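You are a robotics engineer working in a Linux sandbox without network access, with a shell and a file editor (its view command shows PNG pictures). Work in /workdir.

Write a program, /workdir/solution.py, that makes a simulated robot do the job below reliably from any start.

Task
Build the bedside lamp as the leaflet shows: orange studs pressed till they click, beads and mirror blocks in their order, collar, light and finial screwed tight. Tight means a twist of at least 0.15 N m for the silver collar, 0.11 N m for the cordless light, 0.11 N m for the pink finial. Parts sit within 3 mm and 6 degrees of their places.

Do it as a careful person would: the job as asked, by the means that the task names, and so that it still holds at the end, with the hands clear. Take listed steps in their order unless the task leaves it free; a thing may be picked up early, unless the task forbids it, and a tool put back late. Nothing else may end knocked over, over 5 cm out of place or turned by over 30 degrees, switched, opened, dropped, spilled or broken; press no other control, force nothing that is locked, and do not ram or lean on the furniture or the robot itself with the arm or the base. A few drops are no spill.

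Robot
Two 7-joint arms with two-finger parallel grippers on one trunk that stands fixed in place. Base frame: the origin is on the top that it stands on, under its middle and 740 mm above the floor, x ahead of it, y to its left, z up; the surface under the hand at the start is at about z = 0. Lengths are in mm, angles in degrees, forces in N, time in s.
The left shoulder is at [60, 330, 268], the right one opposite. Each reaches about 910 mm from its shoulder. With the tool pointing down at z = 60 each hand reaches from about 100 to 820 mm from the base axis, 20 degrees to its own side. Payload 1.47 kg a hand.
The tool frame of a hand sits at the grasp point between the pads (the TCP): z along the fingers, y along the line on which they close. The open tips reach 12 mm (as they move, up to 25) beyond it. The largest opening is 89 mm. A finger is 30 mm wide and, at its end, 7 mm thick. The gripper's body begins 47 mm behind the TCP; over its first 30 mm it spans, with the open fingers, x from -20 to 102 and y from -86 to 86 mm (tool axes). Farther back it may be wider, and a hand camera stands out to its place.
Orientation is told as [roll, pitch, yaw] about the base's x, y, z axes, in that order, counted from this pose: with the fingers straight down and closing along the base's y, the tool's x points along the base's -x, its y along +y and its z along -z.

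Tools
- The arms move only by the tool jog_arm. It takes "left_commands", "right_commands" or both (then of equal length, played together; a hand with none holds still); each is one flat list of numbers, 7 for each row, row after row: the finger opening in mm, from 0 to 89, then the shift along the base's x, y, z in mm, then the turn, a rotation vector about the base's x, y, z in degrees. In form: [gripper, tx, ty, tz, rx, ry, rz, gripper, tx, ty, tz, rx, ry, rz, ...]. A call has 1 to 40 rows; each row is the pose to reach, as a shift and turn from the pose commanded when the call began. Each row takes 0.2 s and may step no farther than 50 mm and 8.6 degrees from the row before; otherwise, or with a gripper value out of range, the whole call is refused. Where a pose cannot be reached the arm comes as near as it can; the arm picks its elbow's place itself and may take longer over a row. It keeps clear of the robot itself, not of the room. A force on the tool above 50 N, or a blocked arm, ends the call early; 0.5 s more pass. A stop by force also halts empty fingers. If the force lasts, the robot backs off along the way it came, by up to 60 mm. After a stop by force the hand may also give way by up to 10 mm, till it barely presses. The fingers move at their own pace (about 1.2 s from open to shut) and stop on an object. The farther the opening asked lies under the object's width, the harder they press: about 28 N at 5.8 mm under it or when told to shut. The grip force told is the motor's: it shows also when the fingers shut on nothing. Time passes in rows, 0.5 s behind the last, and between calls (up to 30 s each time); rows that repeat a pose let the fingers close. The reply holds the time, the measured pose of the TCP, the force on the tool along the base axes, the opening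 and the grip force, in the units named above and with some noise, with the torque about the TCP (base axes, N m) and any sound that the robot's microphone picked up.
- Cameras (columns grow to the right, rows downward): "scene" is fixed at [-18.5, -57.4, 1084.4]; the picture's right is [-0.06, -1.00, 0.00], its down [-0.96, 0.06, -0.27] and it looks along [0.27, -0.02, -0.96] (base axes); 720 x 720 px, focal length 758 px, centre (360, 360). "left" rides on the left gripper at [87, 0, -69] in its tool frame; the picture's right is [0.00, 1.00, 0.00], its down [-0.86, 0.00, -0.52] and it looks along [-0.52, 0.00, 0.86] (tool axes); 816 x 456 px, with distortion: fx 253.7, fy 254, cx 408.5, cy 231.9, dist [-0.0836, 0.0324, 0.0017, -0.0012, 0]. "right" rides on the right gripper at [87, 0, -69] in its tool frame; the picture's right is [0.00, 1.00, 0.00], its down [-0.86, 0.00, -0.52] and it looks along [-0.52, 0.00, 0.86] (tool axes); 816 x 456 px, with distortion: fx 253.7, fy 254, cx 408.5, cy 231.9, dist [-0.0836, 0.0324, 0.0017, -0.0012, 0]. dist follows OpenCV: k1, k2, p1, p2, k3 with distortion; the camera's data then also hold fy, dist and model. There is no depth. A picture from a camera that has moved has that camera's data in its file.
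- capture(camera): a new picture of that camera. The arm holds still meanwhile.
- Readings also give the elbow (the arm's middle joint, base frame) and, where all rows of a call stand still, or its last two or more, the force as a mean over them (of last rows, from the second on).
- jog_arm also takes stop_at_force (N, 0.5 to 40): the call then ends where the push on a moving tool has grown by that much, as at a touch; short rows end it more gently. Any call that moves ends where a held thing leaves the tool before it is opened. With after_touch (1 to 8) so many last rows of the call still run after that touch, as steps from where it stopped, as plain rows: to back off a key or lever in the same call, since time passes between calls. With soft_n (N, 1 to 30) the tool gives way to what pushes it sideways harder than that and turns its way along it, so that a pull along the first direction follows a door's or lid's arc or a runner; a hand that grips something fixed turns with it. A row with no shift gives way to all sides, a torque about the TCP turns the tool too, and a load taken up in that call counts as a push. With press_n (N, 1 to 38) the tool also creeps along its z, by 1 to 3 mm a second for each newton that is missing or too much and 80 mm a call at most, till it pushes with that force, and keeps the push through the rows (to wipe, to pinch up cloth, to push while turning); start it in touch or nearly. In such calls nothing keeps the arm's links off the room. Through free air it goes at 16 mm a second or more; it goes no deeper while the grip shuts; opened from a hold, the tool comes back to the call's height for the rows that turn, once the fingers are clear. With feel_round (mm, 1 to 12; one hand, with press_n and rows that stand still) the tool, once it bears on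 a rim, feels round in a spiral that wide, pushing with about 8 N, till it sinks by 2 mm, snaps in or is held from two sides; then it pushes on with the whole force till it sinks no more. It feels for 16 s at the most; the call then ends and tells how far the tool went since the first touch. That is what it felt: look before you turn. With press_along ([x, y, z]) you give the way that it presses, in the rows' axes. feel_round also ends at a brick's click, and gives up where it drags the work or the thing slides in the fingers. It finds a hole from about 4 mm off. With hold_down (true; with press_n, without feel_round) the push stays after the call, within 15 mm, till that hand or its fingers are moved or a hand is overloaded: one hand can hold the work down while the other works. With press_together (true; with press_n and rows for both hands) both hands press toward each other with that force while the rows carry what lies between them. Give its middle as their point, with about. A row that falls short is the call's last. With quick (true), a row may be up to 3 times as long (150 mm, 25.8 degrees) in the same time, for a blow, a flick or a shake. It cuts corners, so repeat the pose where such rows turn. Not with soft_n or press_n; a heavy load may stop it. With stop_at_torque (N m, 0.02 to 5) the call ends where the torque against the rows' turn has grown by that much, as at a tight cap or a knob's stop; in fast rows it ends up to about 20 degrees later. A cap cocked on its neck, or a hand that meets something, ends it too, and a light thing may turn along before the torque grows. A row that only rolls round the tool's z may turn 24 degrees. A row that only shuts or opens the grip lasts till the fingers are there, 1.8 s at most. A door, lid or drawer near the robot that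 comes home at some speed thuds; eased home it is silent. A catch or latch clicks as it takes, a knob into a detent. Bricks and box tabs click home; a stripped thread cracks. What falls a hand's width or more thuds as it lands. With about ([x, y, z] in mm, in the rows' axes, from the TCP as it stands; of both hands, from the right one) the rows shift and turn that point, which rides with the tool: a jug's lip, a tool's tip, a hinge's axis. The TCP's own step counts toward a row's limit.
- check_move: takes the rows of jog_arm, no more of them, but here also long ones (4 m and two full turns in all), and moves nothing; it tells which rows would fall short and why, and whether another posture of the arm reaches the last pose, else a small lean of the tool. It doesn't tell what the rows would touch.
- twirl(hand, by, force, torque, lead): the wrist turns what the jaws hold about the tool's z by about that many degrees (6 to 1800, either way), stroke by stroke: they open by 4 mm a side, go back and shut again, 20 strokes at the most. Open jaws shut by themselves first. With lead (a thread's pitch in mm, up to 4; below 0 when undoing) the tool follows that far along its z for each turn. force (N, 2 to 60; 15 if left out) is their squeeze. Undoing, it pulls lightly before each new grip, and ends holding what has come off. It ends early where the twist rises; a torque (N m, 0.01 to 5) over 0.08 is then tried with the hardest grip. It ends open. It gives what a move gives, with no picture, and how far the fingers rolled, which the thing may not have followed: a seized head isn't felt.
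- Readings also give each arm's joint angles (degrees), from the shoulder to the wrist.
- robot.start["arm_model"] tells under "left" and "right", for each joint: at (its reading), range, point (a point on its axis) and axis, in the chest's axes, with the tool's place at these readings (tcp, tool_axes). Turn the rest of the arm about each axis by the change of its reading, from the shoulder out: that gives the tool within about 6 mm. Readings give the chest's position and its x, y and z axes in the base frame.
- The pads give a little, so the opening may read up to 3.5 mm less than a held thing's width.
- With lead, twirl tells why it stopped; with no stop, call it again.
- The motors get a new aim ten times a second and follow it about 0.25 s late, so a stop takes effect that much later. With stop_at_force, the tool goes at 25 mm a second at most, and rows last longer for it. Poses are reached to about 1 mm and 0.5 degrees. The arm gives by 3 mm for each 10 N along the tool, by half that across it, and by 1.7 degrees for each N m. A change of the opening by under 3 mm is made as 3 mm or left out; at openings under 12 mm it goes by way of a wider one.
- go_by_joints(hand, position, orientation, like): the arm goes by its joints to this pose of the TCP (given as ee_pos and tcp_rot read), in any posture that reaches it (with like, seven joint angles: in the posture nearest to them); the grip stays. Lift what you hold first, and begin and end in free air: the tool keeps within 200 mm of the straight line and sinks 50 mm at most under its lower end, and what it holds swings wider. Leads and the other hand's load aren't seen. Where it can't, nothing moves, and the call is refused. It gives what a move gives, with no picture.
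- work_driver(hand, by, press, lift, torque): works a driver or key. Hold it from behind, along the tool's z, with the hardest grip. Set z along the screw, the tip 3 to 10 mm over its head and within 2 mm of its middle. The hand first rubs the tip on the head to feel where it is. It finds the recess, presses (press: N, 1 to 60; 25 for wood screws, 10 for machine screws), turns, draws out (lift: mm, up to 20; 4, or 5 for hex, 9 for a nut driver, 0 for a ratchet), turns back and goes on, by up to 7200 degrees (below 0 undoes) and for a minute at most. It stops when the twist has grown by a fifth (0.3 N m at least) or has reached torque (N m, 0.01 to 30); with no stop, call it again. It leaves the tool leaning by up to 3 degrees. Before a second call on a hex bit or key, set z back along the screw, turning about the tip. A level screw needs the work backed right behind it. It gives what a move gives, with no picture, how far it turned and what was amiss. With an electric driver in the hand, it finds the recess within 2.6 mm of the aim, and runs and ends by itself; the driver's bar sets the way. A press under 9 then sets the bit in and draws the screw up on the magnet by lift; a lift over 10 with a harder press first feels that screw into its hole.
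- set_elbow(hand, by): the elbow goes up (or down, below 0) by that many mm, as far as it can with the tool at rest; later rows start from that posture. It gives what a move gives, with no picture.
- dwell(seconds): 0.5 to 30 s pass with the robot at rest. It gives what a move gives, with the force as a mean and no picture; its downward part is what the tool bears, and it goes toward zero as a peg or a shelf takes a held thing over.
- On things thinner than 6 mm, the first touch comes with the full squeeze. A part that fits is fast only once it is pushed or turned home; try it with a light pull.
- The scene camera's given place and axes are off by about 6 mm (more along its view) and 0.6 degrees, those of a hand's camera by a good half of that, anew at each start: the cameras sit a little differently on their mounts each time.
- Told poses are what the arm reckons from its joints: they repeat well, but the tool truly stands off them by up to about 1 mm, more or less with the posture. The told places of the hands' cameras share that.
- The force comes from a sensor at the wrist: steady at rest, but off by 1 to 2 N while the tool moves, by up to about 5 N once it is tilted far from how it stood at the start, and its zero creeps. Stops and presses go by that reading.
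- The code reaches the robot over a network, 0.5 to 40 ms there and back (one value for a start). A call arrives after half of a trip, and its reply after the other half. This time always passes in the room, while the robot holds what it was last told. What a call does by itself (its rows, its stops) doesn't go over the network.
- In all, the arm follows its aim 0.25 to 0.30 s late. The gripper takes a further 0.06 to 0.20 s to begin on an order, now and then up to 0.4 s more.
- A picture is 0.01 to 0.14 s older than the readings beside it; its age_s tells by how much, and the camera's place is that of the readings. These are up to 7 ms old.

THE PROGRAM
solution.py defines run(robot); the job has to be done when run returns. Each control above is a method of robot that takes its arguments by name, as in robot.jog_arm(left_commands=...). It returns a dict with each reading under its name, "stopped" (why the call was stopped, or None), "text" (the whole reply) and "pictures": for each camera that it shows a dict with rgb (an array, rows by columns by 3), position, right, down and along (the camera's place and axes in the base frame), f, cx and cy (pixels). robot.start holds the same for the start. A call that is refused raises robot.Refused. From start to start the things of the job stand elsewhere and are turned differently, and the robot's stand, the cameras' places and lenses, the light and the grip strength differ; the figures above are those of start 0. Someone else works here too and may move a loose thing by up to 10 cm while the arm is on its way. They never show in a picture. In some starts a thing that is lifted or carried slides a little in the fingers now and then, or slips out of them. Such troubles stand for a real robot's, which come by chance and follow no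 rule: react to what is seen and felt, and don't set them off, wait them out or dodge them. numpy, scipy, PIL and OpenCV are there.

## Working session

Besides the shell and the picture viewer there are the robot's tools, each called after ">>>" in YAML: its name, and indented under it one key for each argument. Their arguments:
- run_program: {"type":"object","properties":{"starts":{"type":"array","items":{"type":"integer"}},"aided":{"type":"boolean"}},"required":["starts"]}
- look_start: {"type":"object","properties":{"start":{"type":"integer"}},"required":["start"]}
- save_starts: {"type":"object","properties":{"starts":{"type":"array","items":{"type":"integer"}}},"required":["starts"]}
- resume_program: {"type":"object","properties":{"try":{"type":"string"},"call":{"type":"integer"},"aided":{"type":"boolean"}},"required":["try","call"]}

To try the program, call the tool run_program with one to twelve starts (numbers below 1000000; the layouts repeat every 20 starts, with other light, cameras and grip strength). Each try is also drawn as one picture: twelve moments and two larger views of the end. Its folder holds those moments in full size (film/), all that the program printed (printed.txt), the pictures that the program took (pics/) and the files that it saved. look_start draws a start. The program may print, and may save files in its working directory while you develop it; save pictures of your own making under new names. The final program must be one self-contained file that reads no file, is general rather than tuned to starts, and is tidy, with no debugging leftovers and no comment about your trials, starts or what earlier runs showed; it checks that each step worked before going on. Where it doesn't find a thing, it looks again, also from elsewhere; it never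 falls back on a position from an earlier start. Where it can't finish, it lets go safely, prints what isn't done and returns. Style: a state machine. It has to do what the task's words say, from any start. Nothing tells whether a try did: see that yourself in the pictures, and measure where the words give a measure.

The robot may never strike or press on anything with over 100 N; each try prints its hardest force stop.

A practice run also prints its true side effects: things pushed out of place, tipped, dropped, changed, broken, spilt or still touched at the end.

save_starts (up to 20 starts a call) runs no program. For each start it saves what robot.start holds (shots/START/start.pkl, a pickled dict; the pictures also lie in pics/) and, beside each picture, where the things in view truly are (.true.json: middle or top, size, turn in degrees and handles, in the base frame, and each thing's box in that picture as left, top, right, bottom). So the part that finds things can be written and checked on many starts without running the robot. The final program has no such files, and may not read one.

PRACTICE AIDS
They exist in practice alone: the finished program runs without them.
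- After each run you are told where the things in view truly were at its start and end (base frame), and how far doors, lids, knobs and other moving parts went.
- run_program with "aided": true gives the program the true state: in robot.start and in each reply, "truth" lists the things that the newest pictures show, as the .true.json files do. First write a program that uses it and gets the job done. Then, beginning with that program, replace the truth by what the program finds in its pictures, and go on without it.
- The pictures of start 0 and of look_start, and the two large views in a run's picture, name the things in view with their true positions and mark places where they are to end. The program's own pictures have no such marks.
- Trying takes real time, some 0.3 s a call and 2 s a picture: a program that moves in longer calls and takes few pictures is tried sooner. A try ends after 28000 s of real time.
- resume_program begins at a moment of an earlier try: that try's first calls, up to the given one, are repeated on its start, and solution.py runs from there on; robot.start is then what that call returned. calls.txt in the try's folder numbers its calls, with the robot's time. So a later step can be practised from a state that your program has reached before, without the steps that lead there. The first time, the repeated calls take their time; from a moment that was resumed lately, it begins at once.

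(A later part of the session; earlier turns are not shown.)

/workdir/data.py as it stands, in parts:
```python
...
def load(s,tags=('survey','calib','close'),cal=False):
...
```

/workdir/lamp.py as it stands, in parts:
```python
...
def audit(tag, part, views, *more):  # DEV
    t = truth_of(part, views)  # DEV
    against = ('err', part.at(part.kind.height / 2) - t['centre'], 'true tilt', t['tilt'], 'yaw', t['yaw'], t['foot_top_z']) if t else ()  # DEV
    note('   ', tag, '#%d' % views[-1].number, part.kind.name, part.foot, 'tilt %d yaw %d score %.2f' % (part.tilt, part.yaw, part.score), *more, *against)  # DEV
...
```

```bash
cd /workdir; cat data.py | head -50; cat > dev/yaws.py <<'EOF'
import sys, pickle, glob
import numpy as np
def entries(run):
    f=open(f'runs/{run}/views.pks','rb')
    while True:
        try: yield pickle.load(f)
        except EOFError: return
for run in sys.argv[1:]:
    last={}
    out=[]
    for n,e in enumerate(entries(run)):
        T=e['truth']
        base=[t for t in T if 'base' in t['name']]
        if base: B=base[0]
        else: continue
        cur={'base':(round(B['yaw']),tuple(np.round(B['centre'][:2]).astype(int)))}
        for t in T:
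            if 'block' in t['name'] and np.hypot(*(np.array(t['centre'][:2])-B['centre'][:2]))<5 and t['centre'][2]<150:
                for z in (59,100,141):
                    if abs(t['centre'][2]-z)<2: cur['b%d'%z]=round((t['yaw']-B['yaw']+45)%90-45)
        for k,v in cur.items():
            if k=='base':
                if k not in last or abs(last[k][0]-v[0])>=2 or np.abs(np.subtract(last[k][1],v[1])).max()>=2:
                    out.append(f"#{n}({e['built']},{e['tag']}) base {v[0]} {v[1][0]},{v[1][1]}"); last[k]=v
            elif k not in last or abs(last[k]-v)>=2:
                out.append(f"#{n}({e['built']}) {k} {v}"); last[k]=v
    print(run, '; '.join(out))
EOF
python3 dev/yaws.py $(ls runs | grep 018_)
```

```text
import pickle,cv2,numpy as np,glob
import lamp; from lamp import *
BASE=LAMPS[0]
KINDS={"lamp base":BASE,'orange gem stud':STUD,'black bead':BLACK_BEAD,'pink bead':PINK_BEAD,'blue bead':BLUE_BEAD,'mirror block':BLOCK,'silver collar':COLLAR,'cordless light':LIGHT,'lamp shade':SHADE,'pink finial':FINIAL}
RUNS={int(f.split('start')[1].split('/')[0]):f for f in sorted(glob.glob('/workdir/runs/01[34]*/views.pkl'))}
def load(s,tags=('survey','calib','close'),cal=False):
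    mounts={'left':Mount(),'right':Mount()}; out=[]
    if cal:
        for k,e in pickle.load(open('/workdir/dev/mounts.pkl','rb'))[s].items(): mounts[k].error=e.copy()
    for v in pickle.load(open(RUNS.get(s,s),'rb')):
        if not v['tag'].startswith(tags): continue
        pic=dict(v['pic']); pic['rgb']=cv2.imdecode(pic['rgb'],1)
        w=View(pic,mounts[v['side']],Part(FINGERS,v['position'],v['frame']),v['width'])
        w.tag=v['tag']; w.truth=v['truth']; w.side=v['side']; w.raw=pic['rgb']; w.hand=(v['position'],v['frame']); out.append(w)
    return out,mounts
def truths(views):
    T=[]
    for v in views:
        for t in v.truth:
            if t['name'] in KINDS and not any(u['name']==t['name'] and (np.linalg.norm(np.subtract(u['centre'],t['centre']))<15 or t['name']=='cordless light') for u in T): T.append(t)
    return T
def part_of(t):
    k=KINDS[t['name']]; c=np.array(t['centre'],float); return Part(k,np.array([c[0],c[1],t['foot_top_z'][0]]),upright_frame(UP,t['yaw']))
def draw(view,parts,centre,radius,S=250):
    u=view.project(np.array(centre,float)); r=radius*254/np.linalg.norm(view.position-centre); k=S/(2*r)
    im=cv2.warpAffine(view.raw[...,::-1],np.array([[k,0,S/2-k*u[0]],[0,k,S/2-k*u[1]]]),(S,S),flags=cv2.INTER_CUBIC)
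    for p in parts:
        for px in view.outline(p)[1]: cv2.circle(im,tuple(np.round(((px-u)*k+S/2)*8).astype(int)),8,(0,255,0),-1,cv2.LINE_AA,3)
    return im
def sheet(ims,n,f='/workdir/pics/m.png'):
    ims=list(ims)
    while len(ims)%n: ims.append(ims[0]*0)
    cv2.imwrite(f,np.vstack([np.hstack(ims[i:i+n]) for i in range(0,len(ims),n)]))
def agreement(p,vs): return rate(p,vs).score
BYNAME={k.name:k for k in KINDS.values()}
def entries(run):
    f=open('/workdir/runs/%s/views.pks'%run,'rb'); out=[]
    while True:
        try: out.append(pickle.load(f))
        except EOFError: return out
def mount_of(e): return Mount(e['pic'],e['position'],e['frame'])
def view_of(e,mount=None):
    if mount is None: mount=mount_of(e); mount.place,mount.axes,mount.error=[a.copy() for a in e['mount']]
    pic=dict(e['pic']); pic['rgb']=cv2.imdecode(pic['rgb'],1)
    w=View(pic,mount,Part(FINGERS,e['position'],e['frame']),e['width'])
    w.raw=pic['rgb']; w.truth=e['truth']; w.e=e; return w
def posed(t): return Part(BYNAME[t[0]],t[1].copy(),t[2].copy())
018_start42 #0(0,look_from) base 149 395,-30; #78(5) b59 -8; #79(5) b59 0; #89(6,check) base 150 396,-32; #95(7) b100 -5; #96(7) b100 0; #108(9) b141 0; #120(11,check) base 159 396,-31
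018_start43 #0(0,look_from) base 12 393,17; #43(2,check) base 13 392,15; #68(5) b59 0; #85(7) b100 -2; #86(7) b100 1; #98(9) b141 0
018_start44 #0(0,look_from) base 167 317,-78; #59(5) b59 0; #72(7) b100 1; #85(9) b141 1; #120(14,check) base 168 317,-76
018_start45 #0(0,look_from) base -175 323,43; #77(5) b59 -4; #78(5) b59 1; #88(6) b59 37; #94(7) b100 0; #107(9) b141 0
018_start46 #0(0,look_from) base -90 265,-105; #57(2,check) base -91 263,-104; #71(3,check) base -91 261,-102; #83(5) b59 4; #84(5) b59 0; #100(7) b59 -2; #100(7) b100 -2; #101(7) b100 0; #117(9) b141 0
018_start49 #0(0,look_from) base -90 310,-77; #43(2,check) base -91 308,-77; #63(5) b59 10; #64(5) b59 1; #76(7,check) base -95 305,-80; #76(7) b100 5; #77(7) b100 1; #93(9) b141 -1; #105(11,check) base -98 308,-78; #115(12,check) base -99 306,-79
018_start50 #0(0,look_from) base -109 269,36; #83(5) b59 7; #84(5) b59 0; #100(7) b100 1; #100(7) b59 2; #117(9) b141 0; #133(11,check) base -101 268,33; #150(13,check) base -100 270,35; #157(14,check) base -101 269,37
018_start51 #0(0,look_from) base 88 314,32; #63(5) b59 2; #81(7) b100 0; #98(9) b141 0; #120(11,check) base 93 314,29
018_start53 #0(0,look_from) base 119 315,91; #74(5) b59 -11; #75(5) b59 -1; #87(7) b100 -1; #104(9) b141 -1; #120(11) b59 -3; #145(14,check) base 121 316,90
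018_start56 #0(0,look_from) base 113 398,130; #75(5) b59 -3; #76(5) b59 -1; #90(7) b100 -4; #91(7) b100 0; #107(9) b141 -1
018_start58 #0(0,look_from) base 9 354,-92; #44(2,check) base 9 352,-91; #68(5) b59 0; #81(7) b100 2; #82(7) b100 0; #94(9) b141 0
018_start59 #0(0,look_from) base -101 357,93; #60(5) b59 -13; #61(5) b59 0; #77(7) b100 -2; #78(7) b100 0; #90(9) b141 0
```

```bash
cd /workdir; s=45; awk '/STATE [a-z_]+ 6 /{p=1} /STATE [a-z_]+ 7 /{p=0} p' runs/018_start$s/trace.txt | awk '/STATE carry/{p=1} p' | sed -E 's/the force on the tool changed.*/TOUCH/; s/true tilt/T/' | cut -c1-200 | head -40; echo; s=42;  awk '/STATE [a-z_]+ 11 /{p=1} /STATE [a-z_]+ 12 /{p=0} p' runs/018_start$s/trace.txt | awk '/STATE carry/{p=1} p' | sed -E 's/the force on the tool changed.*/TOUCH/; s/true tilt/T/' | cut -c1-200 | head -40;  s=49;  awk '/STATE [a-z_]+ 7 /{p=1} /STATE [a-z_]+ 8 /{p=0} p' runs/018_start$s/trace.txt | awk '/STATE carry/{p=1} p' | sed -E 's/the force on the tool changed.*/TOUCH/; s/true tilt/T/' | cut -c1-200 | head -20
```

```text
STATE carry 6 sb 0 t 2055 665
      . l go_by  [321.3  41.7 234.6] [  0   0 104] F [1 0 0] w 31.2 [ 48 -16  -1 132   0  63 -28]   
    in hand #87 pink bead score 0.68 -> 0.64 seen [0. 0.] true [ 0.7 -0.4  0.1] tilt (0, 0)
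    lamp #87 lamp base [322.6  42.1  10. ] tilt 0 yaw 4 score 0.46 [ 0.7  0.2 -0. ] err [0.6 0.1 0.5] T 0 yaw -175.0 [10.0, 177.0]
      . l jog_a {'stop_at_force': 8} [322.6  42.8 211.6] [  0   0 104] F [1 0 0] w 31.2    
STATE slide_on 6 sb 0 t 2067 669
      . l jog_a {'stop_at_force': 4} [323.4  42.4 203.2] [  0   0 104] F [0 0 0] w 30.8  row 6 (left hand): TOUCH
      . l jog_a {'press_n': 8, 'feel_round': 4} [322.3  42.3 130.4] [ -1   1 104] F [0 1 1] w 30.4  row 5 (left hand): it sank and bears again, or is held from two sides; the commanded pose is now the
    left 30.4 lowest 32.0
STATE let_go 6 sb 0 t 2101 677
      . l jog_a  [322.3  42.3 130.4] [ -1   1 104] F [0 0 0] w 45.6    
STATE check 6 sb 0 t 2110 678
      . l jog_a  [322.   42.7 232.3] [ -1   1 104] F [0 0 0] w 45.6    
    lamp #88 lamp base [322.7  42.7  10. ] tilt 0 yaw 4 score 0.46 [0.1 0.6 0. ] err [0.7 0.7 0.5] T 0 yaw -175.0 [10.0, 177.0]
    check #88 pink bead [322.7  42.7  75.3] tilt 0 yaw 4 score 0.39 high 2.3 askew -0.1 err [0.7 0.7 1.8] T 0 yaw -57.0 [73.0, 86.0]

STATE carry 11 sb 0 t 3090 948
      . r go_by  [396.1 -30.5 234.2] [   0    0 -140] F [-1  1 -1] w 28.4 [ 42  -4   0 120   0  64   2]   
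    in hand #119 silver collar score 0.40 -> 0.34 seen [0.6 0.9] true [ 1.2  0.2 -0.3] tilt (0, 0)
    lamp #119 lamp base [394.5 -31.2  10. ] tilt 0 yaw 59 score 0.44 [-0.7 -0.1 -0. ] err [-1.5  0.8  0.5] T 0 yaw 150.0 [10.0, 177.0]
      . r jog_a {'stop_at_force': 8} [396.  -31.5 212.2] [   0    0 -140] F [ 0  1 -1] w 28.4    
STATE start_thread 11 sb 0 t 3108 952
      . r jog_a {'stop_at_force': 5} [395.8 -31.6 199.2] [   0    0 -140] F [-1  0  1] w 28.4  row 13 (right hand): TOUCH
    left 3.7
STATE screw 11 sb 0 t 3123 956
      . r twirl {'by': 720, 'force': 25, 'torque': 0.21, 'lead': np.float64(1.25)} [395.7 -31.4 197.2] [   1    0 -141] F [0 1 0] w 42.4    
    rolled 720.0 6
      . r twirl {'by': 720, 'force': 25, 'torque': 0.21, 'lead': np.float64(1.25)} [396.  -31.6 195.8] [   0    0 -127] F [0 1 0] w 43.2  the twist at the wrist rose to the torque asked for  
    rolled 396.0 5
      . r jog_a  [396.  -31.6 195.8] [   0    0 -127] F [0 1 0] w 43.2    
STATE check 11 sb 0 t 3683 1048
      . r jog_a  [395.  -32.  247.2] [   0    0 -127] F [0 1 0] w 43.2    
    lamp #120 lamp base [400.3 -27.9  10. ] tilt 0 yaw 61 score 0.22 [5.8 3.3 0. ] err [4.3 3.1 0.5] T 0 yaw 159.0 [10.0, 177.0]
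    check #120 silver collar [394.5 -31.2 166.1] tilt 0 yaw 59 score 0.29 high -1.9 askew 0.2 err [-1.5 -0.2 -1.9] T 0 yaw 76.0 [168.0, 192.0]
STATE carry 7 sb 0 t 1782 554
      . l go_by  [307.4 -76.6 233.3] [ 0  0 89] F [0 0 0] w 28.1 [ 50   1   9 115   0  64 -33]   
    in hand #75 mirror block score 0.65 -> 0.73 seen [-0.   0.1] true [0.8 0.4 0. ] tilt (0, 0)
    lamp #75 lamp base [308.4 -77.   10. ] tilt 0 yaw 88 score 0.53 [ 0.3 -1.   0. ] err [0.4 0.  0.5] T 0 yaw -91.0 [10.0, 177.0]
      . l jog_a {'stop_at_force': 8} [308.7 -77.  212.1] [ 0  0 89] F [0 0 0] w 28.1    
STATE slide_on 7 sb 0 t 1795 558
      . l jog_a {'stop_at_force': 4} [308.7 -77.5 191.5] [ 0  0 89] F [0 1 0] w 28.1  row 13 (left hand): TOUCH
      . l jog_a {'press_n': 8, 'feel_round': 4} [304.9 -79.3 131.4] [-1  0 89] F [ 0 -5 -1] w 28.1  row 5 (left hand): it sank and bears again, or is held from two sides; the commanded pose is now the
      . l jog_a  [304.9 -79.3 131.6] [-1  0 89] F [ 0 -4 -1] w 28.1    
      . l jog_a  [304.9 -79.2 131.6] [-1  0 89] F [ 0 -4 -1] w 28.1    
      . l jog_a  [305.  -79.  130.4] [-1  0 89] F [ 0 -2  0] w 28.1    
    left 17.1 lowest 18.7
STATE let_go 7 sb 0 t 1895 575
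      . l jog_a  [305.9 -78.2 130.5] [-1  0 89] F [0 0 0] w 42.0    
STATE check 7 sb 0 t 1903 576
      . l jog_a  [305.5 -78.7 233. ] [-1  0 89] F [0 0 0] w 42.0    
    lamp #76 lamp base [305.8 -80.3  10. ] tilt 0 yaw 86 score 0.45 [-2.7 -3.3  0. ] err [ 0.8 -0.3  0.5] T 0 yaw -95.0 [10.0, 177.0]
    check #76 mirror block [305.8 -80.3  86.3] tilt 0 yaw 87 score 0.37 high 0.3 askew 0.6 err [ 1.8 -0.3  0.3] T 0 yaw 180.0 [86.0, 114.0]
STATE take_hold 7 sb 0 t 1910 578
      . l go_by  [304.5 -91.4 237.1] [  0 -40  87] F [-1  0  0] w 42.0 [ 69  35   0  68 -17 112 -26]   
```

```bash
cd /workdir
for s in 42 45 46 50 53 56 58; do echo "=== $s"; grep -v "^      \.\|STATE choose\|STATE recover" runs/018_start$s/trace.txt | grep -B2 -A5 "is not where it was" | sed -E 's/true tilt/T/; s/\[\([0-9]+, .*\)\]//' | cut -c1-170; done
```

```text
=== 42
   grip [ 0.   0.  20.1] [ 0.  0. -1.] opening 45.5 cost 1.2
    hover #63 black bead [281.7 -56.4  10. ] tilt 0 yaw 0 score 0.06 [-1.8  4.4  0. ] err [ -6.3 -19.4  -0.5] T 0 yaw 131.0 [10.0, 23.0]
SETBACK the black bead is not where it was
STATE search 4 sb 1 t 1768 532
    forgot #66 cordless light [ 392.  -171.8   30.9] tilt 90 yaw -75 score 0.14 err [5.3 3.  1.9] T 90 yaw -151.0 [2.0, 57.0]
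    found #66 black bead [297.4  16.   10. ] tilt 0 yaw 0 score 0.57 err [ 0.4 -0.  -0.5] T 0 yaw 134.0 [10.0, 23.0]
    found #66 cordless light [ 387.2 -174.7   30.9] tilt 90 yaw -75 score 0.52 err [0.4 0.2 1.9] T 90 yaw -151.0 [2.0, 57.0]
STATE examine 4 sb 1 t 1804 545
=== 45
   grip [ 0.   0.  20.5] [ 0.  0. -1.] opening 31.3 cost 1.0
    hover #48 orange stud [453.7 141.3  10. ] tilt 0 yaw 0 score 0.00 [ 1.9 -0.1  0. ] err [ 43.7 -53.7   0. ] T 0 yaw -12.0 [10.0, 28.0]
SETBACK the orange stud is not where it was
STATE search 3 sb 1 t 1288 390
    found #51 orange stud [410.5 195.3  10. ] tilt 0 yaw 0 score 0.70 err [0.5 0.3 0. ] T 0 yaw -12.0 [10.0, 28.0]
STATE examine 3 sb 1 t 1319 403
    examine #53 orange stud [410.4 195.2  10. ] tilt 0 yaw 0 score 0.72  err [0.4 0.2 0. ] T 0 yaw -12.0 [10.0, 28.0]
    examine #54 orange stud [410.5 195.1  10. ] tilt 0 yaw 0 score 0.69  err [0.5 0.1 0. ] T 0 yaw -12.0 [10.0, 28.0]
=== 46
   grip [ 0.   0.  20.5] [ 0.  0. -1.] opening 31.3 cost 1.5
    hover #47 orange stud [286.5 108.2  10. ] tilt 0 yaw 0 score 0.00 [2.1 2.  0. ] err [-59.5   1.2  -0. ] T 0 yaw -160.0 [10.0, 28.0]
SETBACK the orange stud is not where it was
STATE search 2 sb 1 t 1363 428
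    found #50 orange stud [372.4 107.5  10. ] tilt 0 yaw 0 score 0.76 err [-0.6  0.5  0. ] T 0 yaw -160.0 [10.0, 28.0]
STATE examine 2 sb 1 t 1397 442
    examine #52 orange stud [373.1 107.7  10. ] tilt 0 yaw 0 score 0.62  err [0.1 0.7 0. ] T 0 yaw -160.0 [10.0, 28.0]
STATE pick 2 sb 1 t 1426 454
=== 50
   grip [ 0.   0.  20.5] [ 0.  0. -1.] opening 31.3 cost 1.2
    hover #40 orange stud [ 409.3 -441.2   10. ] tilt 0 yaw 0 score 0.00 [4.  1.9 0. ] err [-29.7 -58.2   0. ] T 0 yaw 91.0 [10.0, 28.0]
SETBACK the orange stud is not where it was
STATE search 1 sb 1 t 1059 308
    found #43 orange stud [ 439.  -383.2   10. ] tilt 0 yaw 0 score 0.68 err [ 0.  -0.2  0. ] T 0 yaw 91.0 [10.0, 28.0]
STATE examine 1 sb 1 t 1091 322
    examine #45 orange stud [ 438.4 -383.3   10. ] tilt 0 yaw 0 score 0.68  err [-0.6 -0.3  0. ] T 0 yaw 91.0 [10.0, 28.0]
    examine #46 orange stud [ 438.8 -383.4   10. ] tilt 0 yaw 0 score 0.64  err [-0.2 -0.4  0. ] T 0 yaw 91.0 [10.0, 28.0]
=== 53
STATE examine 4 sb 0 t 1564 479
    examine #59 black bead [311.  182.9  16.2] tilt 24 yaw -179 score 0.05  err [-87.7 -26.3   5.2] T 0 yaw -111.0 [10.0, 23.0]
SETBACK the black bead is not where it was
STATE search 4 sb 1 t 1613 499
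    found #62 black bead [396.3 209.2  10. ] tilt 0 yaw 0 score 0.57 err [ 0.3  0.2 -0.5] T 0 yaw -111.0 [10.0, 23.0]
STATE examine 4 sb 1 t 1655 515
    examine #64 black bead [396.6 209.1  10. ] tilt 0 yaw 0 score 0.53  err [ 0.6  0.1 -0.5] T 0 yaw -111.0 [10.0, 23.0]
STATE pick 4 sb 1 t 1686 531
=== 56
   grip [-5.  -0.  20.5] [ 0.2  0.  -1. ] opening 31.3 cost 16.2
    hover #48 orange stud [ 252.2 -317.5   10. ] tilt 0 yaw 0 score 0.00 [2. 2. 0.] err [ 23.2 -51.5   0. ] T 0 yaw -16.0 [10.0, 28.0]
SETBACK the orange stud is not where it was
STATE search 3 sb 1 t 1354 390
    found #51 orange stud [ 214.2 -227.3   10. ] tilt 0 yaw 0 score 0.51 err [-0.8  0.7  0. ] T 0 yaw -25.0 [10.0, 28.0]
STATE examine 3 sb 1 t 1389 404
    examine #53 orange stud [ 214.2 -227.2   10. ] tilt 0 yaw 0 score 0.63  err [-0.8  0.8 -0. ] T 0 yaw -25.0 [10.0, 28.0]
STATE pick 3 sb 1 t 1411 414
=== 58
   grip [ 0.   0.  20.5] [ 0.  0. -1.] opening 31.3 cost 1.6
    hover #34 orange stud [ 270.  -196.8   10. ] tilt 0 yaw 0 score 0.00 [-2.  2.  0.] err [-40.   54.2   0. ] T 0 yaw 73.0 [10.0, 28.0]
SETBACK the orange stud is not where it was
STATE search 2 sb 1 t 865 258
    found #37 orange stud [ 310.2 -250.9   10. ] tilt 0 yaw 0 score 0.60 err [0.2 0.1 0. ] T 0 yaw 73.0 [10.0, 28.0]
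STATE examine 2 sb 1 t 910 274
    examine #39 orange stud [ 310.6 -251.9   10. ] tilt 0 yaw 0 score 0.61  err [ 0.6 -0.9  0. ] T 0 yaw 73.0 [10.0, 28.0]
STATE pick 2 sb 1 t 941 286
--
    examine #121 silver collar [442.7 253.3  24.3] tilt 90 yaw -76 score 0.37  err [-0.2  0.6  1.3] T 90 yaw 150.0 [4.0, 42.0]
    examine #122 silver collar [442.5 253.3  24.3] tilt 90 yaw -77 score 0.33  err [-0.2  0.6  1.3] T 90 yaw 150.0 [4.0, 42.0]
SETBACK the silver collar is not where it was
STATE search 11 sb 2 t 3139 1018
    found #125 silver collar [443.5 252.9  24.3] tilt 90 yaw -74 score 0.37 err [0.2 0.5 1.3] T 90 yaw 150.0 [4.0, 42.0]
STATE examine 11 sb 2 t 3182 1033
    examine #127 silver collar [443.6 252.8  24.3] tilt 90 yaw -74 score 0.43  err [0.3 0.4 1.3] T 90 yaw 150.0 [4.0, 42.0]
STATE pick 11 sb 2 t 3214 1049
```

```bash
cd /workdir; f() { sed -E 's/the force on the tool changed.*/TOUCH/; s/true tilt/T/; s/\[\([0-9]+, .*\)\]//; s/it sank and bears.*/SANK/' | cut -c1-165; }; echo == 51; grep -B9 -A14 "did not close" runs/018_start51/trace.txt | f; echo == 56;  grep -B34 -A22 "did not click" runs/018_start56/trace.txt | f; echo == 58; grep -B8 -A3 "collar slipped" runs/018_start58/trace.txt | f
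```

```text
== 51
STATE pick 10 sb 0 t 2713 811
      . l jog_a  [433.3 226.3 236.5] [  0 -20  80] F [0 0 0] w 88.5    
      . l go_by  [447.3 303.9 231.8] [   0    0 -180] F [0 0 0] w 88.5 [  2 -16   2 133   0  63   4]   
      . l jog_a  [447.2 304.1  82.5] [  0   0 180] F [0 0 0] w 45.1    
   grip [ 0.   0.  20.1] [ 0.  0. -1.] opening 45.5 cost 1.1
    hover #105 black bead [447.1 303.8  10. ] tilt 0 yaw 0 score 0.55 [-0.3 -0.3  0. ] err [ 0.1 -0.2 -0.5] T 0 yaw 112.0 [10.0, 23.0]
      . l jog_a {'stop_at_force': 10} [447.2 304.3  36.1] [  0   0 180] F [0 0 0] w 45.1    
      . l jog_a  [447.2 304.2  36.1] [  0   0 180] F [0 0 0] w 0.0    
      . l jog_a  [447.2 304.3  36.1] [  0   0 180] F [0 0 0] w 45.1    
SETBACK the fingers did not close on the black bead
STATE recover 10 sb 1 t 2743 823
      . l jog_a  [447.2 304.2  36.1] [  0   0 180] F [0 0 0] w 45.1    
      . l jog_a  [447.5 304.2 231.9] [  0   0 180] F [0 0 0] w 45.1    
STATE choose 10 sb 1 t 2748 826
STATE search 10 sb 1 t 2748 826
      . l go_by  [447.3 304.  240. ] [  0   0 100] F [0 0 0] w 45.1 [  6 -16  -2 132  -1  64 -76]   
      . l jog_a  [447.3 303.9 239.7] [  0   0 100] F [0 0 0] w 88.8    
      . l go_by  [447.2 303.5 239.9] [   0    0 -100] F [0 0 0] w 88.8 [  1 -16   2 132   1  64  83]   
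      . l jog_a  [446.8 304.  239.9] [   0    0 -100] F [0 0 0] w 88.8    
      . l go_by  [447.1 303.8 240. ] [ 0  0 60] F [0 0 0] w 88.8 [   6  -16   -2  132   -1   64 -116]   
      . l jog_a  [447.1 303.8 240. ] [ 0  0 60] F [0 0 0] w 88.8    
    forgot #108 black bead [447.1 303.8  10. ] tilt 0 yaw 0 score 0.01 err [-12.9 -75.2  -0.5] T 0 yaw 73.0 [10.0, 23.0]
    found #108 black bead [460.1 379.   10. ] tilt 0 yaw 0 score 0.53 err [ 0.1 -0.  -0.5] T 0 yaw 73.0 [10.0, 23.0]
STATE choose 10 sb 1 t 2788 841
== 56
    in hand #22 orange stud score 0.63 -> 0.58 seen [-0.4  0.3] true [-0.3  0.2 -0.3] tilt (0, 0)
    lamp #22 lamp base [398.1 129.9  10. ] tilt 0 yaw 22 score 0.61 [ 0.1 -0.2  0. ] err [ 0.1 -0.1  0.5] T 0 yaw 113.0 [10.0, 177.0]
      . r jog_a {'stop_at_force': 8} [417.5 176.6  98.1] [ 0  0 98] F [0 0 0] w 17.7    
    in hand #23 orange stud score 0.63 -> 0.56 seen [-0.7  0.5] true [ 0.3  0.8 -0.4] tilt (0, 1)
    lamp #23 lamp base [398.  130.3  10. ] tilt 0 yaw 22 score 0.64 [-0.1  0.3  0. ] err [-0.   0.3  0.5] T 0 yaw 113.0 [10.0, 177.0]
      . r jog_a {'stop_at_force': 8} [417.6 177.1  77.1] [ 0  0 98] F [0 0 0] w 17.7    
STATE set_stud 0 sb 0 t 634 146
      . r jog_a {'press_n': 30, 'feel_round': 3} [417.3 173.5  61. ] [ 0 -2 98] F [0 0 1] w 16.3  row 5 (right hand): SANK
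    left 0.5 off 3.1
STATE let_go 0 sb 0 t 661 154
      . r jog_a  [417.3 173.6  61. ] [ 0 -2 98] F [0 0 0] w 30.8    
STATE check 0 sb 0 t 664 155
      . r jog_a  [416.7 173.9 110.6] [ 0 -2 98] F [0 0 0] w 30.8    
    lamp #24 lamp base [397.4 129.9  10. ] tilt 0 yaw 22 score 0.58 [-0.6 -0.4  0. ] err [ 0.4 -0.1  0.5] T 0 yaw 113.0 [10.0, 177.0]
    check #24 orange stud [416.8 176.9  33.3] tilt 0 yaw 22 score 0.59 high 1.3 askew 0.2 err [-0.2 -0.1  0.3] T 0 yaw 164.0 [33.0, 51.0]
STATE press_stud 0 sb 0 t 667 156
      . r jog_a  [417.8 173.5 233.1] [ 0 -2 98] F [0 0 0] w 30.8    
      . r go_by  [416.5 176.9 231.9] [ 0  0 90] F [0 0 0] w 30.8 [ 57  30  -3  75   1  75 144]   
      . r jog_a  [416.5 177.1 231.9] [ 0  0 90] F [0 0 0] w 0.0    
      . r jog_a  [417.  176.6  87.6] [ 0  0 90] F [0 0 0] w 0.0    
      . r jog_a {'stop_at_force': 4} [417.2 177.2  75. ] [ 0  0 90] F [0 0 1] w 0.0  row 11 (right hand): TOUCH
    touch 0.7
      . r jog_a  [417.4 177.4  74.9] [ 0  0 90] F [-1 -1  4] w 0.0    
      . r jog_a  [417.3 177.6  74.9] [ 0  0 90] F [-1 -3  6] w 0.0    
      . r jog_a  [417.6 177.7  74.8] [ 0  0 90] F [-3 -5 10] w 0.0    
      . r jog_a  [417.5 177.4  74.7] [ 0  0 90] F [-2 -3 11] w 0.0    
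      . r jog_a  [417.5 177.5  74.7] [ 0  0 90] F [-3 -4 14] w 0.0    
      . r jog_a  [417.5 177.4  74.6] [ 0  0 90] F [-3 -4 17] w 0.0    
      . r jog_a  [417.6 177.5  74.5] [ 0  0 90] F [-3 -4 19] w 0.0    
      . r jog_a  [417.4 177.3  74.5] [-1 -1 90] F [-2 -2 20] w 0.0    
      . r jog_a  [417.6 177.4  74.3] [-1 -1 90] F [-3 -3 23] w 0.0    
      . r jog_a  [416.7 177.2  75.1] [ 0  0 90] F [0 0 0] w 0.0    
      . r jog_a  [416.7 176.7  82.8] [ 0  0 90] F [0 0 0] w 0.0    
      . r jog_a  [416.7 176.7  82.8] [ 0  0 90] F [0 0 0] w 30.8    
SETBACK the stud did not click
STATE check 0 sb 1 t 719 178
      . r jog_a  [417.2 177.  133. ] [ 0  0 90] F [0 0 0] w 30.8    
    lamp #25 lamp base [397.4 130.2  10. ] tilt 0 yaw 22 score 0.57 [-0.   0.3  0. ] err [-0.6  0.2  0.5] T 0 yaw 113.0 [10.0, 177.0]
    check #25 orange stud [416.6 177.3  34.1] tilt 0 yaw 22 score 0.48 high 2.1 askew 0.0 err [-0.4  0.3  1.1] T 0 yaw 164.0 [33.0, 51.0]
STATE press_stud 0 sb 1 t 722 179
      . r jog_a  [416.3 177.2 231.9] [ 0  0 90] F [0 0 0] w 30.8    
      . r go_by  [416.3 177.3 231.5] [   0    0 -150] F [0 0 0] w 30.8 [54 30  1 75 -1 75 25]   
      . r jog_a  [416.2 177.2 231.4] [   0    0 -150] F [0 0 0] w 0.0    
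      . r jog_a  [416.6 176.8  88.5] [   0    0 -150] F [0 0 0] w 0.0    
      . r jog_a {'stop_at_force': 4} [417.4 178.6  75.1] [   0    0 -150] F [0 0 1] w 0.0  row 14 (right hand): TOUCH
    touch 0.8
      . r jog_a  [417.5 178.7  75. ] [   0    0 -150] F [-1 -1  3] w 0.0    
      . r jog_a  [417.6 178.8  74.9] [   0    0 -150] F [-2 -3  7] w 0.0    
      . r jog_a  [417.7 179.   74.9] [   0    0 -150] F [-4 -5 10] w 0.0    
      . r jog_a  [417.5 178.7  74.8] [   0    0 -150] F [-2 -3 11] w 0.0    
      . r jog_a  [417.7 179.   74.7] [   0    0 -150] F [-4 -6 15] w 0.0    
      . r jog_a  [417.5 178.7  74.7] [   0    1 -150] F [-2 -4 16] w 0.0    
      . r jog_a  [417.5 178.7  74.6] [   0    1 -150] F [-3 -4 19] w 0.0    
      . r jog_a  [417.6 178.6  74.4] [   0    1 -150] F [-3 -4 20] w 0.0    
      . r jog_a  [417.4 178.5  73.5] [   0    1 -150] F [-4 -4 22] w 0.0   snap 
      . r jog_a  [417.3 178.4  74.5] [   0    0 -150] F [0 0 0] w 0.0    
      . r jog_a  [417.3 178.3  82.9] [   0    0 -150] F [0 0 0] w 0.0    
== 58
   grip [ 0.   0.  19.8] [ 0.  0. -1.] opening 41.5 cost 1.1
    hover #111 silver collar [448.9 264.5  10. ] tilt 0 yaw 0 score 0.47 [-0.   0.3  0. ] err [-0.1  0.5  0. ] T 0 yaw 113.0 [10.0, 34.0]
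      . l jog_a {'stop_at_force': 10} [448.6 264.5  38.5] [  0   0 165] F [0 0 0] w 41.6    
      . l jog_a  [448.6 264.5  38.6] [  0   0 165] F [0 0 0] w 28.8    
    in hand #112 silver collar score 0.47 -> 0.39 seen [-1.4 -0.6] true [-0.1 -0.6  0. ] tilt (0, 0)
      . l jog_a  [448.5 264.5 235.6] [  0   0 165] F [0 0 0] w 24.8    
STATE carry 11 sb 0 t 2857 918
      . l go_by  [448.8 264.2 236. ] [  0   0 165] F [0 0 0] w 0.0 [  7 -15   3 131   1  63  -6] stopped (left hand): the held thing left the tool; the commanded pos
SETBACK the silver collar slipped out of the fingers
STATE recover 11 sb 1 t 2859 918
      . l jog_a  [448.8 264.2 235.9] [  0   0 165] F [0 0 0] w 0.0    
STATE choose 11 sb 1 t 2861 919
```

```bash
cd /workdir; for k in 11 12; do echo "STEP $k"; for s in 42 43 44 45 46 49 50 51 53 56 58 59; do echo -n "$s: "; awk -v k=$k '$0 ~ "STATE [a-z_]+ "k" "{p=1} $0 ~ "STATE [a-z_]+ "(k+1)" "{p=0} p' runs/018_start$s/trace.txt | awk '/STATE start_thread/{p=1} p' | grep -E "^    left|rolled|twirl|check #|lamp #" | sed -E 's/.*twirl[^[]*\[ *[-0-9.]+ +[-0-9.]+ +([0-9.]+) *\] (\[[^]]*\]).*/z\1/; s/.*check #.*score ([0-9.]+) high ([-0-9.]+).*(\[[0-9.]+), [0-9.]+\]/chk \1 h\2 true\3/; s/.*lamp #.*score ([0-9.]+).*/L\1/' | tr '\n' ' ' | tr -s ' '; echo; done; done; grep -h -B3 "pull" runs/016_start*/trace.txt runs/015*/trace.txt | grep -E "left [0-9]|pull" | head -40 | tr '\n' ' ' | tr -s ' '
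```

```text
STEP 11
42:  left 3.7 z197.2 rolled 720.0 6 z195.8 rolled 396.0 5 L0.22 chk 0.29 h-1.9 true[168.0 
43:  left 6.9 left 2.9 z196.2 rolled 720.0 6 z194.1 rolled 396.0 5 L0.58 chk 0.45 h-1.7 true[168.0 
44:  left 8.7 left 3.5 z197.6 rolled 720.0 5 z195.8 rolled 371.0 4 L0.52 chk 0.45 h-1.1 true[168.0 
45:  left 3.6 z196.2 rolled 720.0 6 z194.6 rolled 357.0 5 L0.51 chk 0.41 h-0.9 true[168.0 
46:  left 3.4 z196.6 rolled 720.0 5 z195.6 rolled 330.0 4 L0.56 chk 0.55 h-1.2 true[168.0 
49:  left 7.9 left 3.8 z196.6 rolled 720.0 5 z195. rolled 373.0 5 L0.47 chk 0.46 h2.0 true[168.0 
50:  left 7.8 left 2.7 z195.7 rolled 720.0 6 z194.1 rolled 407.0 5 L0.44 chk 0.51 h2.6 true[168.0 
51:  left 7.9 left 4.0 z198.3 rolled 720.0 6 z195.8 rolled 367.0 5 L0.40 chk 0.49 h0.6 true[168.0 
53:  left 3.5 z195.8 rolled 720.0 6 z194.6 rolled 396.0 5 L0.51 chk 0.46 h-1.0 true[168.0 
56:  left 3.3 z197.2 rolled 720.0 5 z194.9 rolled 390.0 5 L0.44 chk 0.40 h-3.3 true[168.0 
58:  left 3.5 z197.1 rolled 720.0 5 z196.7 rolled 401.0 5 L0.47 chk 0.36 h-0.4 true[168.0 
59:  left 8.4 left 3.1 z197.5 rolled 720.0 6 z195.8 rolled 382.0 5 L0.53 chk 0.34 h-1.5 true[168.0 
STEP 12
42:  left 7.2 left 4.0 z241.1 rolled 720.0 6 z240.2 rolled 342.0 5 L0.36 chk 0.22 h0.3 true[185.0 chk 0.28 h-2.2 true[185.0 
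43:  left 4.1 z240.3 rolled 720.0 6 z239. rolled 339.0 5 L0.52 chk 0.54 h-1.5 true[185.0 
44:  left 7.1 left 3.7 z240.7 rolled 720.0 6 z240.2 rolled 332.0 5 L0.43 chk 0.45 h-1.9 true[185.0 
45:  left 4.1 z240.1 rolled 720.0 6 z239.3 rolled 333.0 5 L0.47 chk 0.50 h-2.7 true[185.0 
46:  left 4.1 z240.7 rolled 720.0 6 z239.7 rolled 300.0 4 L0.50 chk 0.63 h-0.8 true[185.0 
49:  left 7.1 left 3.8 z239.4 rolled 720.0 6 z238.8 rolled 333.0 5 L0.48 chk 0.32 h-2.4 true[185.0 
50:  left 4.0 z241.4 rolled 720.0 5 z241.6 rolled 341.0 4 L0.52 chk 0.59 h-1.0 true[185.0 
51:  left 3.9 z239.5 rolled 720.0 6 z239. rolled 343.0 5 L0.45 chk 0.45 h-2.3 true[185.0 
53:  left 3.9 z239.9 rolled 720.0 6 z239.2 rolled 333.0 5 L0.50 chk 0.55 h-1.2 true[185.0 
56:  left 6.8 left 3.8 z240. rolled 720.0 5 z239.7 rolled 319.0 4 L0.41 chk 0.46 h-1.3 true[185.0 
58:  left 3.9 z240.4 rolled 720.0 6 z239.6 rolled 338.0 5 L0.42 chk 0.35 h1.5 true[185.0 
59:  left 6.9 left 3.5 z241. rolled 720.0 6 z239.7 rolled 356.0 5 L0.42 chk 0.50 h-3.5 true[185.0 
 pull -26.4 rose 0.0 pull -24.5 rose 0.0 pull -28.0 rose 0.1 pull -0.2 rose 4.9 pull -0.1 rose 5.1 pull -23.7 rose 0.1 pull 0.0 rose 4.1 pull -23.9 rose 0.0 pull 0.1 rose 4.2 pull -24.0 rose 0.1 pull -23.7 rose 0.1 pull -25.4 rose 0.0 pull -0.2 rose 3.7 pull -25.8 rose 0.0 pull -23.6 rose 0.0 pull -21.1 rose 0.0 pull -20.5 rose 0.0 pull -22.0 rose 0.0 pull -21.2 rose 0.0 pull -0.1 rose 0.0 pull -0.1 rose 0.1 pull -0.3 rose 0.1 pull -25.5 rose 0.0 pull -24.8 rose 0.0 pull 0.0 rose 4.0 pull -0.2 rose 4.5 pull -29.3 rose 0.0 pull -26.1 rose 0.0 pull -29.8 rose 0.0 pull -31.9 rose 0.0 pull -0.1 rose 3.7 pull -0.5 rose -0.1 pull -24.0 rose 0.0 pull -26.3 rose 0.0 pull -0.3 rose 4.6 pull -29.9 rose 0.0 pull 0.1 rose 4.4 pull 0.2 rose 4.7 pull -27.1 rose 0.0 pull -0.5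 rose 0.1 
```

```bash
cd /workdir; export OMP_NUM_THREADS=1; cat dev/scores.py | head -40; python3 dev/scores.py 018
```

```text
import sys,re,glob,collections,numpy as np
S=collections.defaultdict(list)
for f in sorted(glob.glob('/workdir/runs/%s*/trace.txt'%sys.argv[1])):
    for l in open(f):
        m=re.match(r'\s+(examine|hover|check|lamp|found) #(\d+) ([a-z ]+?) \[.*?score ([\d.]+)',l)
        if not m: continue
        e=re.search(r'err \[([^\]]*)\]',l); e=np.array(e.group(1).split(),float) if e else None
        ok=e is None or np.hypot(*e[:2])<6
        S[m.group(1),m.group(3),ok].append(float(m.group(4)))
for k in sorted(S):
    v=np.sort(S[k]); print(*k,len(v),'median %.2f'%np.median(v),(v[:5] if k[2] else v[::-1][:6]))
check black bead True 24 median 0.54 [0.35 0.43 0.43 0.44 0.45]
check blue bead True 12 median 0.47 [0.32 0.4  0.4  0.44 0.45]
check cordless light True 13 median 0.46 [0.22 0.28 0.32 0.35 0.45]
check lamp shade False 18 median 0.13 [0.16 0.16 0.15 0.15 0.14 0.14]
check lamp shade True 13 median 0.48 [0.2  0.25 0.27 0.39 0.43]
check mirror block True 60 median 0.52 [0.29 0.36 0.37 0.37 0.4 ]
check orange stud True 72 median 0.46 [0.28 0.28 0.3  0.32 0.32]
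check pink bead True 15 median 0.46 [0.2  0.21 0.24 0.27 0.31]
check pink finial True 32 median 0.41 [0.3  0.31 0.32 0.33 0.34]
check silver collar True 12 median 0.45 [0.29 0.34 0.36 0.4  0.41]
examine black bead False 1 median 0.05 [0.05]
examine black bead True 29 median 0.67 [0.44 0.48 0.52 0.53 0.54]
examine blue bead True 18 median 0.73 [0.5  0.55 0.57 0.6  0.6 ]
examine cordless light True 25 median 0.50 [0.39 0.4  0.41 0.41 0.43]
examine lamp shade True 13 median 0.69 [0.63 0.64 0.65 0.66 0.67]
examine mirror block True 38 median 0.58 [0.44 0.47 0.48 0.48 0.48]
examine orange stud True 86 median 0.67 [0.48 0.5  0.52 0.53 0.56]
examine pink bead True 18 median 0.69 [0.58 0.61 0.64 0.64 0.65]
examine pink finial True 17 median 0.62 [0.52 0.52 0.53 0.56 0.58]
examine silver collar True 19 median 0.47 [0.33 0.37 0.4  0.43 0.43]
found black bead True 3 median 0.57 [0.53 0.57 0.57]
found cordless light True 1 median 0.52 [0.52]
found orange stud True 5 median 0.68 [0.51 0.6  0.68 0.7  0.76]
found pink finial True 1 median 0.42 [0.42]
found silver collar True 2 median 0.42 [0.37 0.48]
hover black bead False 1 median 0.06 [0.06]
hover black bead True 28 median 0.62 [0.47 0.47 0.49 0.5  0.5 ]
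hover blue bead True 18 median 0.70 [0.58 0.59 0.63 0.65 0.67]
hover cordless light True 25 median 0.46 [0.35 0.35 0.38 0.38 0.4 ]
hover lamp shade True 13 median 0.76 [0.71 0.72 0.73 0.74 0.75]
hover mirror block True 38 median 0.59 [0.5  0.5  0.52 0.52 0.52]
hover orange stud False 5 median 0.00 [0. 0. 0. 0. 0.]
hover orange stud True 68 median 0.68 [0.48 0.49 0.5  0.52 0.52]
hover pink bead True 18 median 0.66 [0.38 0.53 0.57 0.58 0.63]
hover pink finial True 17 median 0.57 [0.42 0.48 0.48 0.49 0.49]
hover silver collar True 17 median 0.42 [0.3  0.37 0.37 0.38 0.38]
lamp cordless light True 45 median 0.51 [0.13 0.29 0.34 0.34 0.35]
lamp lamp base True 409 median 0.54 [0.22 0.3  0.36 0.38 0.39]
lamp lamp shade True 34 median 0.60 [0.34 0.39 0.43 0.46 0.47]
```

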